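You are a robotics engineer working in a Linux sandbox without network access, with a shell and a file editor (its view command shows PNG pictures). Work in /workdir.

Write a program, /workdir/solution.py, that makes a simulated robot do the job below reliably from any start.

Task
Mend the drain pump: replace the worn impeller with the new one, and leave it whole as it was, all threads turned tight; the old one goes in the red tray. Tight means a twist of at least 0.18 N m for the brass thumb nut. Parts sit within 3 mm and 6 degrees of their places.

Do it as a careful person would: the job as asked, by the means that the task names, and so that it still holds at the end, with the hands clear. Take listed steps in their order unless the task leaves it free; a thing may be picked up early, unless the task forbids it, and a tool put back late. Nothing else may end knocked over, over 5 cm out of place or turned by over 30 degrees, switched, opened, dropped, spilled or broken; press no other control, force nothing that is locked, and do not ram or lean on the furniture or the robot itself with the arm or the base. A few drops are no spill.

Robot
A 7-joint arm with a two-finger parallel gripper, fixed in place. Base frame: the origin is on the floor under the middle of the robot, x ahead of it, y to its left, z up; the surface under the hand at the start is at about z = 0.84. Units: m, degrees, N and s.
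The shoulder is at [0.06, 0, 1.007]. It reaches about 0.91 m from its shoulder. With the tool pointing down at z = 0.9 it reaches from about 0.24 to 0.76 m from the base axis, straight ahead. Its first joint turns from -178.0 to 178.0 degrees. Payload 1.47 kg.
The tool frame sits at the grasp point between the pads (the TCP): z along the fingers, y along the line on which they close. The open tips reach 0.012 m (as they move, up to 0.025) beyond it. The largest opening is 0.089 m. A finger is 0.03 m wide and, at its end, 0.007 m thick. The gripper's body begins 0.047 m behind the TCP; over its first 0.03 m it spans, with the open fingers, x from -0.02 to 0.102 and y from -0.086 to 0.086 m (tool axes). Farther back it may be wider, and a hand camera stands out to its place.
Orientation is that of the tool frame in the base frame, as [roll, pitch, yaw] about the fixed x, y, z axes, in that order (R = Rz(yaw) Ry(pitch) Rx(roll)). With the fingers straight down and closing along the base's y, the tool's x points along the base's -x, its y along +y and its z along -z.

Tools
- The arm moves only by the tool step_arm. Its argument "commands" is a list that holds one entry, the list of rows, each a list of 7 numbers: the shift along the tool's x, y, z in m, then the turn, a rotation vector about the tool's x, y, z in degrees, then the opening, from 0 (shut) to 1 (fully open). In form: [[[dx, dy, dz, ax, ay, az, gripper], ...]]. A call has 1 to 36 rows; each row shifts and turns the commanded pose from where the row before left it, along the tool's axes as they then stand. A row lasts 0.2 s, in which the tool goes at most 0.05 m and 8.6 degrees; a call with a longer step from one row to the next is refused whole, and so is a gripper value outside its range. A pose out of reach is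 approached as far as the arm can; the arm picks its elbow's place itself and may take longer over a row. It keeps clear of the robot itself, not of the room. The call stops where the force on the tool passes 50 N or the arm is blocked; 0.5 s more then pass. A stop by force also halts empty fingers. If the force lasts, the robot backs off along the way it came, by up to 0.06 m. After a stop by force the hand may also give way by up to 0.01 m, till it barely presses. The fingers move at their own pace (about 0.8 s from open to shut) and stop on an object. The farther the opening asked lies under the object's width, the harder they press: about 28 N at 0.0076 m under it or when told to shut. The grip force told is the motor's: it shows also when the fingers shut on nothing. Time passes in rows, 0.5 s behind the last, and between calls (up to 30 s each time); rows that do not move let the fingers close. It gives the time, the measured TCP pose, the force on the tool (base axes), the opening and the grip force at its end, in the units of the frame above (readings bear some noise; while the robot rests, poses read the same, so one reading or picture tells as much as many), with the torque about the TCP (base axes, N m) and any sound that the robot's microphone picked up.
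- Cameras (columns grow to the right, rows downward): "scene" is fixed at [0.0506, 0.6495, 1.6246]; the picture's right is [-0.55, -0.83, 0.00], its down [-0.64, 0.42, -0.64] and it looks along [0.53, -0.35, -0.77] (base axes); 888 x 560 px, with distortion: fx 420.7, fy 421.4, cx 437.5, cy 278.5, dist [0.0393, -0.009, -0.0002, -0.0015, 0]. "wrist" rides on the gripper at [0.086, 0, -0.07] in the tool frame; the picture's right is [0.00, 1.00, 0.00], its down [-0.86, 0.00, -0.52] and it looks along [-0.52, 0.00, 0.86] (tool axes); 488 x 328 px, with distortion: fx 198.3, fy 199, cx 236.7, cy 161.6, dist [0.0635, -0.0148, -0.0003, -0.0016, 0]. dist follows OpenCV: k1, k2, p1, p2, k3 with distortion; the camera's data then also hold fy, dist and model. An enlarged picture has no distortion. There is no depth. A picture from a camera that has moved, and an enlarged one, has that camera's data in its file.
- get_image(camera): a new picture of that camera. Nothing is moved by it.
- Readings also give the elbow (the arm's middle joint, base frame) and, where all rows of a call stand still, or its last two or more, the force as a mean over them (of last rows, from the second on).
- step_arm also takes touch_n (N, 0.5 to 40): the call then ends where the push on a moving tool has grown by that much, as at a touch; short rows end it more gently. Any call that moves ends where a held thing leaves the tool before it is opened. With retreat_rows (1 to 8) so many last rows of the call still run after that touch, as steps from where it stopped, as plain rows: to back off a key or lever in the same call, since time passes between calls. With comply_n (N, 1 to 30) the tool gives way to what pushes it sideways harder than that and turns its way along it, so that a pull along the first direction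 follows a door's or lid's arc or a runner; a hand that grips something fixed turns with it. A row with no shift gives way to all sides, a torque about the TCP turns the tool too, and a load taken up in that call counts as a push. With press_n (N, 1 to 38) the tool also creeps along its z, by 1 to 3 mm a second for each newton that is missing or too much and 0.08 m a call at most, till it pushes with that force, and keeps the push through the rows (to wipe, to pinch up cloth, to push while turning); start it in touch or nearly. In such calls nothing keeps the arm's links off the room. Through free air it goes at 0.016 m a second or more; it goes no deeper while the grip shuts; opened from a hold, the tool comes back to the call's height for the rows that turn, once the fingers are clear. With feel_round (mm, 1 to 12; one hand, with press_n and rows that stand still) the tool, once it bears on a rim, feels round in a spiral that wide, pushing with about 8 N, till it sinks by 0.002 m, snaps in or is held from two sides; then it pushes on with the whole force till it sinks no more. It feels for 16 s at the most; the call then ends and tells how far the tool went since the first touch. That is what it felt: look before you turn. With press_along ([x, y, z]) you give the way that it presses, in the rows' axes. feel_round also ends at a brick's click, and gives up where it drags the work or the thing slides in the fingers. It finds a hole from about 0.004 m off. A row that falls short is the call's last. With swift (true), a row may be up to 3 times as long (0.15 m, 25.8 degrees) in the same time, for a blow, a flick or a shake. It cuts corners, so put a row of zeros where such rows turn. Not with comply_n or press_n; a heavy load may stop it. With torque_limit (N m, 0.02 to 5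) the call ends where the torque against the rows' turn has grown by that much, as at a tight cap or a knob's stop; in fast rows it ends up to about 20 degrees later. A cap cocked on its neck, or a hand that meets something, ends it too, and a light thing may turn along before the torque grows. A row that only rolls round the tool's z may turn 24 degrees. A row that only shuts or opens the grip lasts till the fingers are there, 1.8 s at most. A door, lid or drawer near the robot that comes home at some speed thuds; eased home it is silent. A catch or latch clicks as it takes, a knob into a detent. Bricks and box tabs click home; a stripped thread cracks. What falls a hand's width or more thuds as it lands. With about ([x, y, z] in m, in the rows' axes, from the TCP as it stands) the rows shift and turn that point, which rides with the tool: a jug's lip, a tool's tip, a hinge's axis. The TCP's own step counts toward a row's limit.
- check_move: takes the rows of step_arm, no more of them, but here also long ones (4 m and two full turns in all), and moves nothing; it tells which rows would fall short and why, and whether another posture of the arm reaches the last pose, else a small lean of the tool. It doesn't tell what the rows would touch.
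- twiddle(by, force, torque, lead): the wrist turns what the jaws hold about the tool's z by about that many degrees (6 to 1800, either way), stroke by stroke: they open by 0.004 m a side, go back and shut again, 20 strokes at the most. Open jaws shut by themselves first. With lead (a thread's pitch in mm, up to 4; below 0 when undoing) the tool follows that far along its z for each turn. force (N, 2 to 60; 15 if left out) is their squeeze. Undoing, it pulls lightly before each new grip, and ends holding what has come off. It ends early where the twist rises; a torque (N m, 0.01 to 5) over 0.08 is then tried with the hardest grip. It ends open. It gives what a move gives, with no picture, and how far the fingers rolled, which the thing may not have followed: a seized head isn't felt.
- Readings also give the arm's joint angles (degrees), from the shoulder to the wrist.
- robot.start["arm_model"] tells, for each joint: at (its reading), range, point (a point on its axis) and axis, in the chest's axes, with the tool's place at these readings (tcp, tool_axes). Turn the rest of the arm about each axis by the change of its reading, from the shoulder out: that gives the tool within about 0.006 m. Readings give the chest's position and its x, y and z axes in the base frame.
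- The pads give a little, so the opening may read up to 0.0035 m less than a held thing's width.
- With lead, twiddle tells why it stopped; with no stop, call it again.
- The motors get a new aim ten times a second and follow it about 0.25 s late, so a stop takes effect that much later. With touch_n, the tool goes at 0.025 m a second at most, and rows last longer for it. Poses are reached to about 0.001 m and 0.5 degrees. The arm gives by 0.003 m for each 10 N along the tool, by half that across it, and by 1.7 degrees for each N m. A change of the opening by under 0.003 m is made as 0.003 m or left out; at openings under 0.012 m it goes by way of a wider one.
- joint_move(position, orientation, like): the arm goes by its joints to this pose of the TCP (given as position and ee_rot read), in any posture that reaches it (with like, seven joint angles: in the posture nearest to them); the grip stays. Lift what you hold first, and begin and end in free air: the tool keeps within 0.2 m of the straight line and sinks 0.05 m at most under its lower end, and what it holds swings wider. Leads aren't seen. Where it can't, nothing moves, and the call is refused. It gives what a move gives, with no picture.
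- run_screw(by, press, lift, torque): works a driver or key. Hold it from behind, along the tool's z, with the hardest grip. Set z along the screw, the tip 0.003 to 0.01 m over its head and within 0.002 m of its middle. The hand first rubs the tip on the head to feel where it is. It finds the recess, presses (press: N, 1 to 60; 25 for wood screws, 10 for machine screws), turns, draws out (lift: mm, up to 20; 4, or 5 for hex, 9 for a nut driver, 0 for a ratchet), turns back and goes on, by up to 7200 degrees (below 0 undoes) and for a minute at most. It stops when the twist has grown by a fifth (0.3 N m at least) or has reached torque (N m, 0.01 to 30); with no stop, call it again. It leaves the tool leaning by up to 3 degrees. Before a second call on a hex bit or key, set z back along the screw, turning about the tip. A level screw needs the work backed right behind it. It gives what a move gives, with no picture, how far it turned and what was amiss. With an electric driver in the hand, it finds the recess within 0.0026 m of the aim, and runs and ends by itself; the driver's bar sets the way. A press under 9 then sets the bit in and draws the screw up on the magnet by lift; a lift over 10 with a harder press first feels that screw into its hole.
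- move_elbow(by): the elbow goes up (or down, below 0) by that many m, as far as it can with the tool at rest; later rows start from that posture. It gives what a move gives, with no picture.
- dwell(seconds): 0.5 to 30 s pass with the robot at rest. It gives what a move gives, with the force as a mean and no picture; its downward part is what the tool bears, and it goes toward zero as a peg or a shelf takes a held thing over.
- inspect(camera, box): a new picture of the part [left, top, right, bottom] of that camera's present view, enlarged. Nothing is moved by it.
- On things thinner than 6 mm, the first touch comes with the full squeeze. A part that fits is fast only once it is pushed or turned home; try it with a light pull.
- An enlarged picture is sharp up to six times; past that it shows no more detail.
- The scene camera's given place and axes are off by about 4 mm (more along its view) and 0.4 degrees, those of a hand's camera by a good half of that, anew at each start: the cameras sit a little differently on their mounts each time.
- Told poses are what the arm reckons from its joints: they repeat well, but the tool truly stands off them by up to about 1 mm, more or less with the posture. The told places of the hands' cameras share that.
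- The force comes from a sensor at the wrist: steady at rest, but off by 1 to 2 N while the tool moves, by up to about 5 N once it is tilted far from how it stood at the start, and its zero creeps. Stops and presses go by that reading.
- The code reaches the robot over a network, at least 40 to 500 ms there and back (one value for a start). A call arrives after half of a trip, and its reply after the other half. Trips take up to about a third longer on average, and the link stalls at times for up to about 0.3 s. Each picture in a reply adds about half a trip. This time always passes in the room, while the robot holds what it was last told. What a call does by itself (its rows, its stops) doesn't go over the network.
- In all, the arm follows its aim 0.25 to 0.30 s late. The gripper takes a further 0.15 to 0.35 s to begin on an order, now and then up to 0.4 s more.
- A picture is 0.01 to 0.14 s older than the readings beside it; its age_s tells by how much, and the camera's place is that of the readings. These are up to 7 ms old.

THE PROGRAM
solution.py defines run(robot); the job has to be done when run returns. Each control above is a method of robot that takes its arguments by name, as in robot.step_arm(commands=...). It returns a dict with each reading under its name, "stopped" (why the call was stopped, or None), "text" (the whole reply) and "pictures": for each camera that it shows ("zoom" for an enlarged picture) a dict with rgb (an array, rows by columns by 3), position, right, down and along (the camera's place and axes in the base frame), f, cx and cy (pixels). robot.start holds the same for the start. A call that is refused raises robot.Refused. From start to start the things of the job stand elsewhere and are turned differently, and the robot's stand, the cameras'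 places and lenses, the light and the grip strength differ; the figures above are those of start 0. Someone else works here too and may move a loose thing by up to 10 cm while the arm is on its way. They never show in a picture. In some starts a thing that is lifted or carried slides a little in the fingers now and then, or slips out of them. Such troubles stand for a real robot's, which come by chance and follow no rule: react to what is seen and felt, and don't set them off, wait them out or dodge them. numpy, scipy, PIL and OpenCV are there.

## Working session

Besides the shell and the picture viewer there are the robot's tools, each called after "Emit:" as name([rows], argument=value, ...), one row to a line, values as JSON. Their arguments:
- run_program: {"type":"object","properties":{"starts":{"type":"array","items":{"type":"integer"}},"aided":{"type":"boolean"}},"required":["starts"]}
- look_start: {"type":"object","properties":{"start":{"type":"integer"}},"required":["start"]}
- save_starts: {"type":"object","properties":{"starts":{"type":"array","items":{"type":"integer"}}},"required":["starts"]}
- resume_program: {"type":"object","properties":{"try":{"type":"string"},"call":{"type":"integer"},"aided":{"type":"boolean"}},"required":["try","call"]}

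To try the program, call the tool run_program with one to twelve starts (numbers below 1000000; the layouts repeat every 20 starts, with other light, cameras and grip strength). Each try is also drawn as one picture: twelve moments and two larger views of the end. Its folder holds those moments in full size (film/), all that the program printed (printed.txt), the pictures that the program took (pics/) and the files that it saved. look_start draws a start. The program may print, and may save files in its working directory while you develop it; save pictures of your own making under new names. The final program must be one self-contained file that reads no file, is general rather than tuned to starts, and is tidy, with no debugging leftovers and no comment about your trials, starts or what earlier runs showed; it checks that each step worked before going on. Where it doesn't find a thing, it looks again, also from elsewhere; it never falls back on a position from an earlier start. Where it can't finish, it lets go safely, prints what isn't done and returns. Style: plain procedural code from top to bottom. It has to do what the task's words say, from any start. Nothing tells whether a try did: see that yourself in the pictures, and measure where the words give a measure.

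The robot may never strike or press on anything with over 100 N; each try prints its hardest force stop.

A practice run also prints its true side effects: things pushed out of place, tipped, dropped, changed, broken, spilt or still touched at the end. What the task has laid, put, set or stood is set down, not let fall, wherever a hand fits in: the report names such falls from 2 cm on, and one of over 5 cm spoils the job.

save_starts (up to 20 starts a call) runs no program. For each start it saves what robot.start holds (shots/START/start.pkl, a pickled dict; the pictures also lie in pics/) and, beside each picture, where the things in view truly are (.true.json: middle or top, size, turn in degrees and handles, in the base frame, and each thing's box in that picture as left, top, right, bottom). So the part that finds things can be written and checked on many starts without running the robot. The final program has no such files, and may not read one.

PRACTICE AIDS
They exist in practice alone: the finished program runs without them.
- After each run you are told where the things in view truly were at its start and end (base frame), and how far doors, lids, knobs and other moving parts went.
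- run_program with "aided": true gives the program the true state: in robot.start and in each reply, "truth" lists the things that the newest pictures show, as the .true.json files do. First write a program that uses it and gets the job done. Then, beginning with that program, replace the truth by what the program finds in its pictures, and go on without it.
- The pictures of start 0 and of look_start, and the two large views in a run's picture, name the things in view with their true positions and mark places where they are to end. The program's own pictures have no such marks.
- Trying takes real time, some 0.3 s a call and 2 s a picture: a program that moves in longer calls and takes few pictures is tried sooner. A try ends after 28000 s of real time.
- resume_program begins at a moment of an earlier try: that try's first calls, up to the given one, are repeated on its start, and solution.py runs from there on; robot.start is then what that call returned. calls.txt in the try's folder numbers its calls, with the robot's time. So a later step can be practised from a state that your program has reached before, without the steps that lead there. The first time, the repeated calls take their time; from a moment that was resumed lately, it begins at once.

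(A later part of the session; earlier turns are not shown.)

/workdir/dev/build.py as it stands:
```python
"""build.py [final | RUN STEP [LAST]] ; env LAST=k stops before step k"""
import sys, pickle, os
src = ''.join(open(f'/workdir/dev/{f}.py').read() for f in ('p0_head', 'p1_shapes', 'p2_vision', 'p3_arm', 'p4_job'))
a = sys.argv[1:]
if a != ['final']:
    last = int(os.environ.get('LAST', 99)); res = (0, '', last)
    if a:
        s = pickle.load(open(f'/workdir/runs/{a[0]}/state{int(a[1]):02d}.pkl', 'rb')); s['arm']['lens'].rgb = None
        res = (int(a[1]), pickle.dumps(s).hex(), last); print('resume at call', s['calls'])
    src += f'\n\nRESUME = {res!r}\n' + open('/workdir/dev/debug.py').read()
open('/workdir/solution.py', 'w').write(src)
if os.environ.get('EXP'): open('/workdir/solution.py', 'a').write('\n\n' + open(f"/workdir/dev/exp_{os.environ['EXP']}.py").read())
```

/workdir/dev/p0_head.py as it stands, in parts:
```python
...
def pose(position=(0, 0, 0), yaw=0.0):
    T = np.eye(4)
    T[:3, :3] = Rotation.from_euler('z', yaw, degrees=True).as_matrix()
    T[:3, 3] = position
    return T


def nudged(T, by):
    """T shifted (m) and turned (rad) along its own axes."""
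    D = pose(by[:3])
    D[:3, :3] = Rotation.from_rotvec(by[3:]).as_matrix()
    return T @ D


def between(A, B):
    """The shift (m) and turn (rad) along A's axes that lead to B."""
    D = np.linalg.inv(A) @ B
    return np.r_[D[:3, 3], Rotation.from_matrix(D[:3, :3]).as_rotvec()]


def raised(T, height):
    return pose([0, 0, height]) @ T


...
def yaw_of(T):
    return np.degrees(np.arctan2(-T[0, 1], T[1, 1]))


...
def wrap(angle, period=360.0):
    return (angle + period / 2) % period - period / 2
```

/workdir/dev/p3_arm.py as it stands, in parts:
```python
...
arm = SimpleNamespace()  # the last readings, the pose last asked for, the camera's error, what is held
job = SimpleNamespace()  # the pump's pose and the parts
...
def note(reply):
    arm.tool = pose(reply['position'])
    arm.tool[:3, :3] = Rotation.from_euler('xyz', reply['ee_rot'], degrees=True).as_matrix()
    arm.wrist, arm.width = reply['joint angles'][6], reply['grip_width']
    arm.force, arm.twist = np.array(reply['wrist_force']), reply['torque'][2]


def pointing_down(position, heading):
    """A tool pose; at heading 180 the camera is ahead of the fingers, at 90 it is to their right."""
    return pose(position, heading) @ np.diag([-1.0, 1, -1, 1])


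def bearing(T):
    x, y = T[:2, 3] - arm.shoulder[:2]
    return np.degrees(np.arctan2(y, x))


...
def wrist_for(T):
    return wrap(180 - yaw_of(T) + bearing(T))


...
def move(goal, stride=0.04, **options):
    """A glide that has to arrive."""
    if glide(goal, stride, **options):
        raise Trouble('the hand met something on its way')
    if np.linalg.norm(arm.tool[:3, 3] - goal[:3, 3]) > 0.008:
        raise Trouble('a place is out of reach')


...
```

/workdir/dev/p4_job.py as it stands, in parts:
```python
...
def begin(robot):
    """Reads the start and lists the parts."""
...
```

View /workdir/pics/odd_a.png

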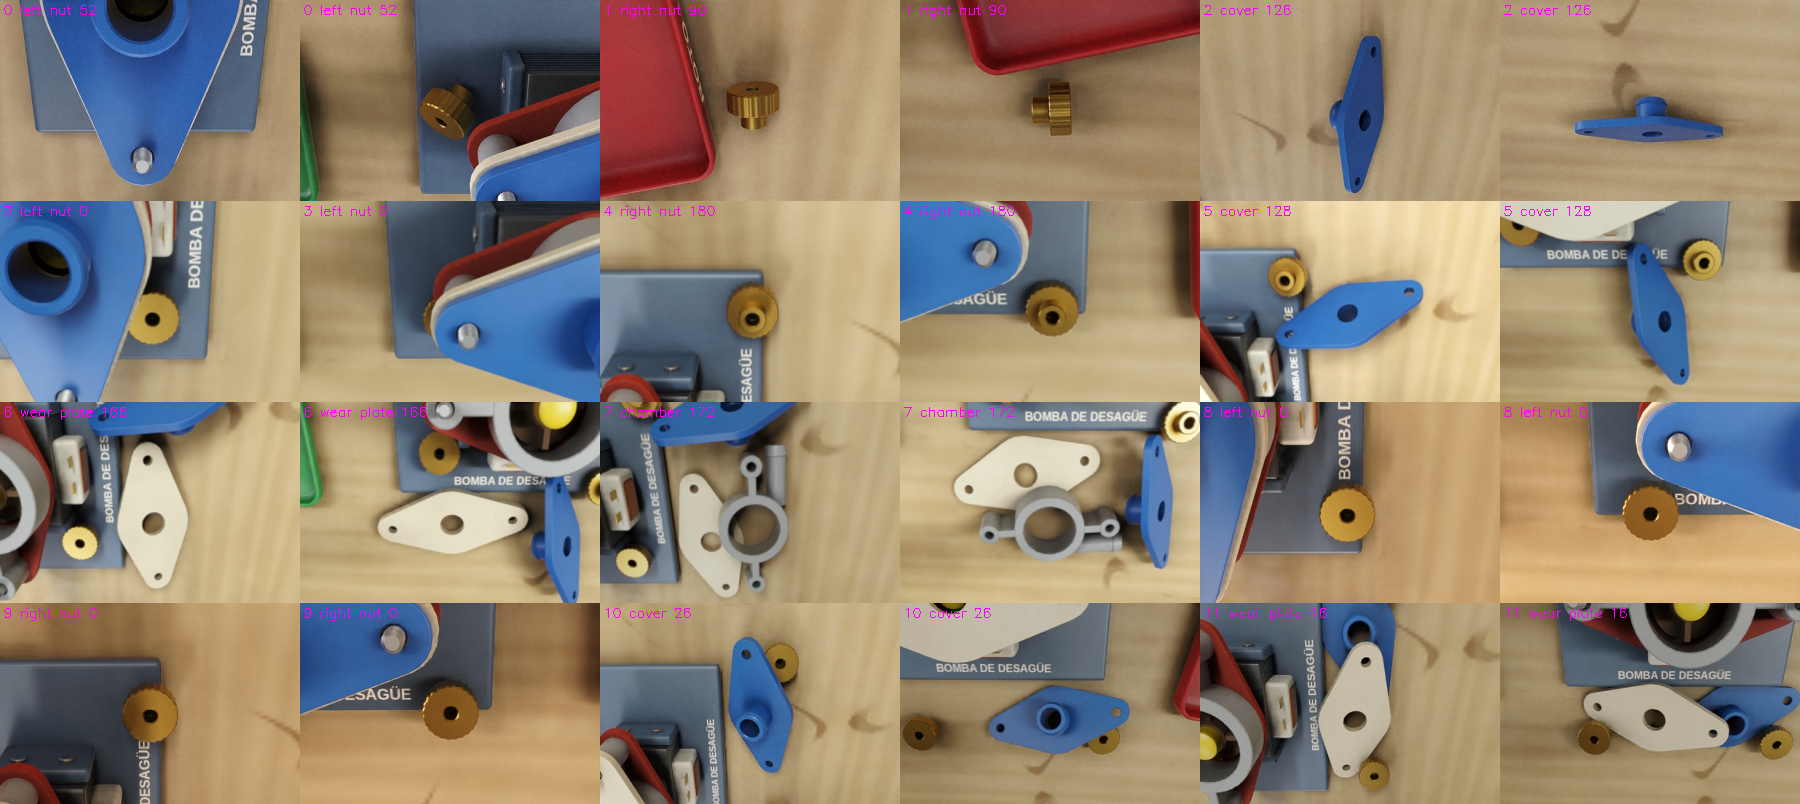

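View /workdir/pics/odd_b.png

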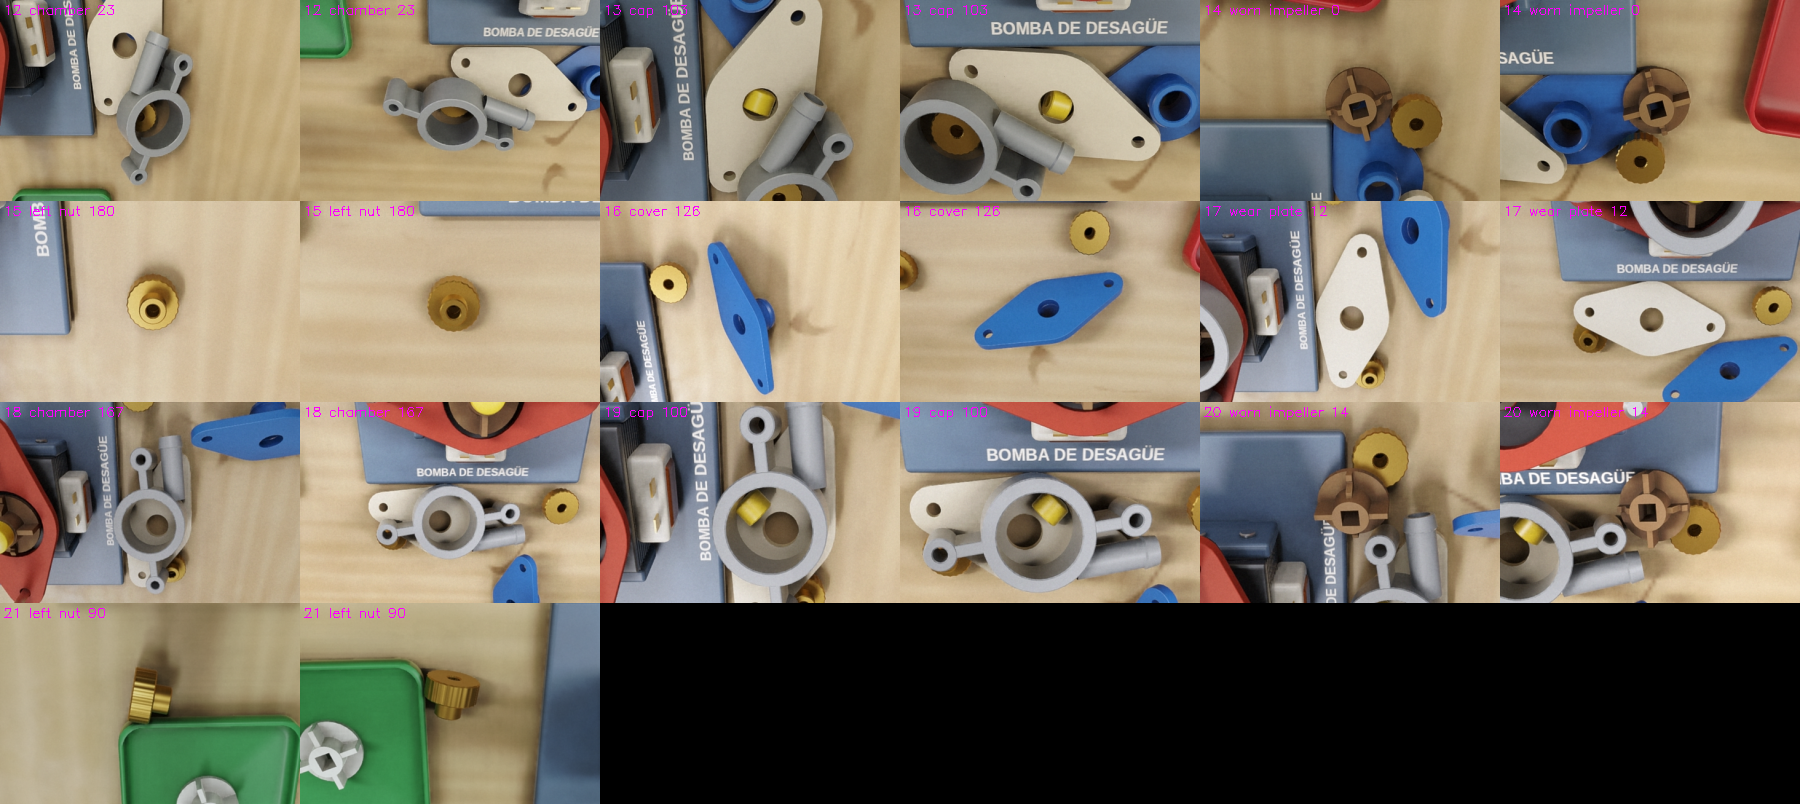

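```bash
cd /workdir/dev && cat > exp_reach.py <<'EOF'
def run(robot):
    begin(robot)
    job.pump = pose([0.58, 0.1, 0.84])
    above = pointing_down([0.5, 0.1, 1.1], 180)
    note(robot.joint_move(position=[0.5, 0.1, 1.1], orientation=[180.0, 0.0, 0.0], like=[10., 10, 0, 90, 0, 90, 0.])); arm.aim = arm.tool
    def row(m): return [*map(float, m[:3]), *map(float, np.degrees(m[3:])), 1.0]
    first = 0
    for x, y in ((0.33, 0.0), (0.40, 0.25), (0.5, 0.0), (0.62, 0.2)):
        for ax, ay in ((0, 60), (0, -35), (35, 0)):
            line = ''
            for h in range(0, 360, 30):
                A = pointing_down([x, y, 1.06], h)
                turn = arm.wrist - wrist_for(A) + wrap(bearing(A) - bearing(arm.aim))
                turn += wrap(yaw_of(A) - yaw_of(arm.aim) - turn)
                A0 = pose([x, y, 1.06]) @ pose(-arm.aim[:3, 3]) @ arm.aim
                B = nudged(A, np.radians([0, 0, 0, ax, ay, 0])); C = raised(B, -0.19)
                r = robot.check_move(commands=[[row(between(arm.aim, A0)), row(np.radians([0, 0, 0, 0, 0, -turn])), row(between(A, B)), row(between(B, C))]])
                bad = 'short' in r['text'] or 'not' in r['text']
                if first < 2 and h in (0, 90): print(x, y, ax, ay, h, {k: v for k, v in r.items()}); first += 1
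                line += ' | %d: %s' % (h, r['text'][:70].replace('\n', ' '))
            print(x, y, ax, ay, 'z', np.round(C[:3, 2], 2), line)
    for x, y, h in ((0.36, 0.1, 90), (0.36, 0.1, 270), (0.4, 0.1, 40), (0.45, 0.1, 150)):
        A = pointing_down([x, y, 1.1], h); move(A)
        try:
            move(nudged(A, np.radians([0, 0, 0, 0, 60, 0]))); r = robot.dwell(seconds=0.5); print(x, y, h, r['joint angles'], r['elbow'], r['wrist_force'])
            move(raised(arm.aim, -0.1)); r = robot.dwell(seconds=0.5); print('  low', r['joint angles'], r['elbow'])
            robot.get_image(camera='scene')
            move(raised(arm.aim, 0.1))
        except Trouble as e: print(e)
        move(A); r = robot.dwell(seconds=0.5); print('  back', r['joint angles'], r['elbow'])
EOF
EXP=reach python build.py
```

```text
(no output)
```

Emit:
run_program(starts=[0], aided=true)

```text
start 0: the program ran to its end; ended at 89 s after 181 calls; force stops 0; side effects: none; picture: runs/018_start0/film.png
truly, at the start (base frame, m): new impeller middle [0.56, 0.37, 0.852], turned -70.0 degrees; red pump gasket middle [0.58, 0.17, 0.921], turned -90.0 degrees; grey pump chamber middle [0.58, 0.168, 0.937], turned -90.0 degrees; cream wear plate middle [0.58, 0.17, 0.954], turned -90.0 degrees; blue pump cover middle [0.58, 0.17, 0.97], turned -90.0 degrees; brass thumb nut middle [0.58, 0.218, 0.973], turned -90.0 degrees; brass thumb nut middle [0.58, 0.122, 0.973], turned -90.0 degrees; pump scrap top [0.543, -0.032, 0.844], turned -70.0 degrees; red tray middle [0.543, -0.032, 0.852], turned -70.0 degrees; laundry card middle [0.53, -0.36, 0.84], turned -90.0 degrees; bag sealer arm middle [0.78, -0.307, 0.999], turned to -0.0 degrees (shut 0.0, open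 24.0); lid middle [0.871, -0.199, 1.019], turned 101.0 degrees; bag sealer middle [0.715, -0.335, 0.89], turned -90.0 degrees; drain pump motor middle [0.58, 0.17, 0.905], turned -90.0 degrees
truly, at the end (base frame, m): new impeller middle [0.56, 0.37, 0.852], turned -70.0 degrees; red pump gasket middle [0.58, 0.17, 0.921], turned -90.0 degrees; grey pump chamber middle [0.58, 0.168, 0.937], turned -90.0 degrees; cream wear plate middle [0.58, 0.17, 0.954], turned -90.0 degrees; blue pump cover middle [0.58, 0.17, 0.97], turned -90.0 degrees; brass thumb nut middle [0.58, 0.218, 0.973], turned -90.0 degrees; brass thumb nut middle [0.58, 0.122, 0.973], turned -90.0 degrees; pump scrap top [0.543, -0.032, 0.844], turned -70.0 degrees; drain pump motor middle [0.58, 0.17, 0.905], turned -90.0 degrees; red tray middle [0.543, -0.032, 0.852], turned -70.0 degrees; green spares tray middle [0.56, 0.37, 0.847], turned -90.0 degrees
truly, parts that move: bag sealer arm turns from 0 (shut) to 24 (open) degrees: -0 at the start, -0 to -0 on the way, -0 at the end
 3: the arm is stretched; short by 0.002 m | 120: every row is in reach | 150: every row is in reach | 180: every row is in reach | 210: every row is in reach | 240: every row is in reach | 270: every row is in reach | 300: every row is in reach | 330: would fall short: row 3, 4 (row 3: the arm is stretched; short by 0.0 
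0.62 0.2 0 -35 z [ 0.5  -0.29 -0.82]  | 0: every row is in reach | 30: every row is in reach | 60: every row is in reach | 90: every row is in reach | 120: every row is in reach | 150: would fall short: row 3, 4 (row 3: the arm is stretched; short by 0.00 | 180: would fall short: row 3, 4 (row 3: the arm is stretched; short by 0.0  | 210: would fall short: row 3, 4 (row 3: the arm is stretched; short by 0.00 | 240: would fall short: row 3, 4 (row 3: the arm is stretched; short by 0.0  | 270: every row is in reach | 300: every row is in reach | 330: every row is in reach
0.62 0.2 35 0 z [-0.29 -0.5  -0.82]  | 0: every row is in reach | 30: every row is in reach | 60: every row is in reach | 90: every row is in reach | 120: every row is in reach | 150: every row is in reach | 180: every row is in reach | 210: every row is in reach | 240: would fall short: row 3, 4 (row 3: the arm is stretched; short by 0.00 | 270: would fall short: row 3, 4 (row 3: the arm is stretched; short by 0.0  | 300: would fall short: row 3, 4 (row 3: the arm is stretched; short by 0.00 | 330: would fall short: row 3, 4 (row 3: the arm is stretched; short by 0.00
0.36 0.1 90 [-13.5, -9.8, 58.2, 113.7, -35.9, 112.7, 129.6] [0.0481, 0.0489, 1.2998] [-2.5, -0.3, -0.6]
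  low [-12.8, -0.2, 60.5, 123.4, -37.0, 105.0, 144.4] [0.0949, 0.0391, 1.3001]
  back [-5.5, -32.6, 16.6, 123.2, 9.0, 88.2, 98.5] [-0.0529, 0.026, 1.2809]
0.36 0.1 270 [41.9, -49.2, -46.1, 141.6, 28.0, 72.1, -92.4] [-0.0619, -0.1601, 1.2258] [-0.8, 1.1, 0.2]
  low [43.8, -45.3, -55.5, 151.7, 27.3, 62.9, -105.3] [-0.0452, -0.1612, 1.2341]
  back [34.0, -31.7, -11.3, 123.5, -5.6, 87.6, -65.6] [-0.026, -0.07, 1.283]
0.4 0.1 40 [0.4, 27.9, 37.6, 72.7, -22.5, 144.6, 173.8] [0.234, 0.0329, 1.2461] [-2.4, -2.6, 0.3]
  low [3.3, 27.8, 29.3, 87.5, -19.5, 128.3, 174.4] [0.2361, 0.0358, 1.245]
  back [-8.2, -25.5, 18.8, 118.2, 7.9, 86.1, 148.5] [-0.0181, 0.028, 1.2931]
0.45 0.1 150 [-4.7, -44.8, 32.2, 148.7, -40.6, 40.3, 81.3] [-0.1119, 0.042, 1.2461] [-2.2, 3.3, -1.4]
  low [-14.5, -42.1, 44.2, 157.7, -49.3, 28.7, 99.1] [-0.0941, 0.0779, 1.25]
  back [6.8, -14.7, 6.6, 110.3, 1.5, 84.2, 42.8] [0.036, 0.0031, 1.3038]
```

```bash
cd /workdir/runs/018_start0 && head -3 printed.txt | cut -c1-900; python - <<'EOF'
import re
for l in open('printed.txt'):
    if ' z [' in l:
        head=l.split(' z [')[0]; out=[]
        for s in l.split('|')[1:]:
            h,t=s.split(':',1); out.append(h.strip()+('' if 'every' in t else '!'+re.sub(r'.*\(row \d: ','',t)[:22].strip()))
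        print(head,'|',' '.join(o for o in out if '!' in o))
EOF
```

```text
0.33 0.0 0 60 0 {'stopped': None, 'text': 'every row is in reach', 'every row is in reach': '', 'truth': [{'name': 'new impeller', 'centre': [0.56, 0.37, 0.852], 'size': [0.036, 0.036, 0.016], 'yaw': -70.0, 'tilt': 0, 'foot_top_z': [0.844, 0.86]}, {'name': 'red pump gasket', 'centre': [0.58, 0.17, 0.921], 'size': [0.12, 0.058, 0.006], 'yaw': -90.0, 'tilt': 0, 'foot_top_z': [0.918, 0.924]}, {'name': 'grey pump chamber', 'centre': [0.58, 0.168, 0.937], 'size': [0.117, 0.056, 0.027], 'yaw': -90.0, 'tilt': 0, 'foot_top_z': [0.924, 0.951]}, {'name': 'cream wear plate', 'centre': [0.58, 0.17, 0.954], 'size': [0.12, 0.058, 0.006], 'yaw': -90.0, 'tilt': 0, 'foot_top_z': [0.951, 0.957]}, {'name': 'blue pump cover', 'centre': [0.58, 0.17, 0.97], 'size': [0.117, 0.054, 0.026], 'yaw': -90.0, 'tilt': 0, 'foot_top_z': [0.957, 0.983]}, {'name': 'brass thumb nut', 'centre': [0.58, 0.218, 0.973], 'size':
0.33 0.0 0 60 90 {'stopped': None, 'text': 'every row is in reach', 'every row is in reach': '', 'truth': [{'name': 'new impeller', 'centre': [0.56, 0.37, 0.852], 'size': [0.036, 0.036, 0.016], 'yaw': -70.0, 'tilt': 0, 'foot_top_z': [0.844, 0.86]}, {'name': 'red pump gasket', 'centre': [0.58, 0.17, 0.921], 'size': [0.12, 0.058, 0.006], 'yaw': -90.0, 'tilt': 0, 'foot_top_z': [0.918, 0.924]}, {'name': 'grey pump chamber', 'centre': [0.58, 0.168, 0.937], 'size': [0.117, 0.056, 0.027], 'yaw': -90.0, 'tilt': 0, 'foot_top_z': [0.924, 0.951]}, {'name': 'cream wear plate', 'centre': [0.58, 0.17, 0.954], 'size': [0.12, 0.058, 0.006], 'yaw': -90.0, 'tilt': 0, 'foot_top_z': [0.951, 0.957]}, {'name': 'blue pump cover', 'centre': [0.58, 0.17, 0.97], 'size': [0.117, 0.054, 0.026], 'yaw': -90.0, 'tilt': 0, 'foot_top_z': [0.957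, 0.983]}, {'name': 'brass thumb nut', 'centre': [0.58, 0.218, 0.973], 'size'
0.33 0.0 0 60 z [-0.75  0.43 -0.5 ]  | 0: every row is in reach | 30: every row is in reach | 60: every row is in reach | 90: every row is in reach | 120: every row is in reach | 150: would fall short: row 4 (row 4: joint 4 at its end (1 is at the should | 180: would fall short: row 4 (row 4: joint 2, 4 at its end (1 is at the sho | 210: would fall short: row 4 (row 4: joint 2, 4 at its end (1 is at the sho | 240: every row is in reach | 270: every row is in reach | 300: every row is in reach | 330: every row is in reach
0.33 0.0 0 60 | 150!joint 4 at its end (1 180!joint 2, 4 at its end 210!joint 2, 4 at its end
0.33 0.0 0 -35 | 0!the arm would meet the
0.33 0.0 35 0 | 0!the arm would meet the 30!the arm would meet the 60!joint 4, 7 at its end 90!joint 2, 4 at its end
0.4 0.25 0 60 | 
0.4 0.25 0 -35 | 
0.4 0.25 35 0 | 60!the arm would meet the
0.5 0.0 0 60 | 0!the arm would meet the
0.5 0.0 0 -35 | 
0.5 0.0 35 0 | 
0.62 0.2 0 60 | 0!the arm is stretched; 30!the arm is stretched; 60!the arm is stretched; 90!the arm is stretched; 330!the arm is stretched;
0.62 0.2 0 -35 | 150!the arm is stretched; 180!the arm is stretched; 210!the arm is stretched; 240!the arm is stretched;
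0.62 0.2 35 0 | 240!the arm is stretched; 270!the arm is stretched; 300!the arm is stretched; 330!the arm is stretched;
```

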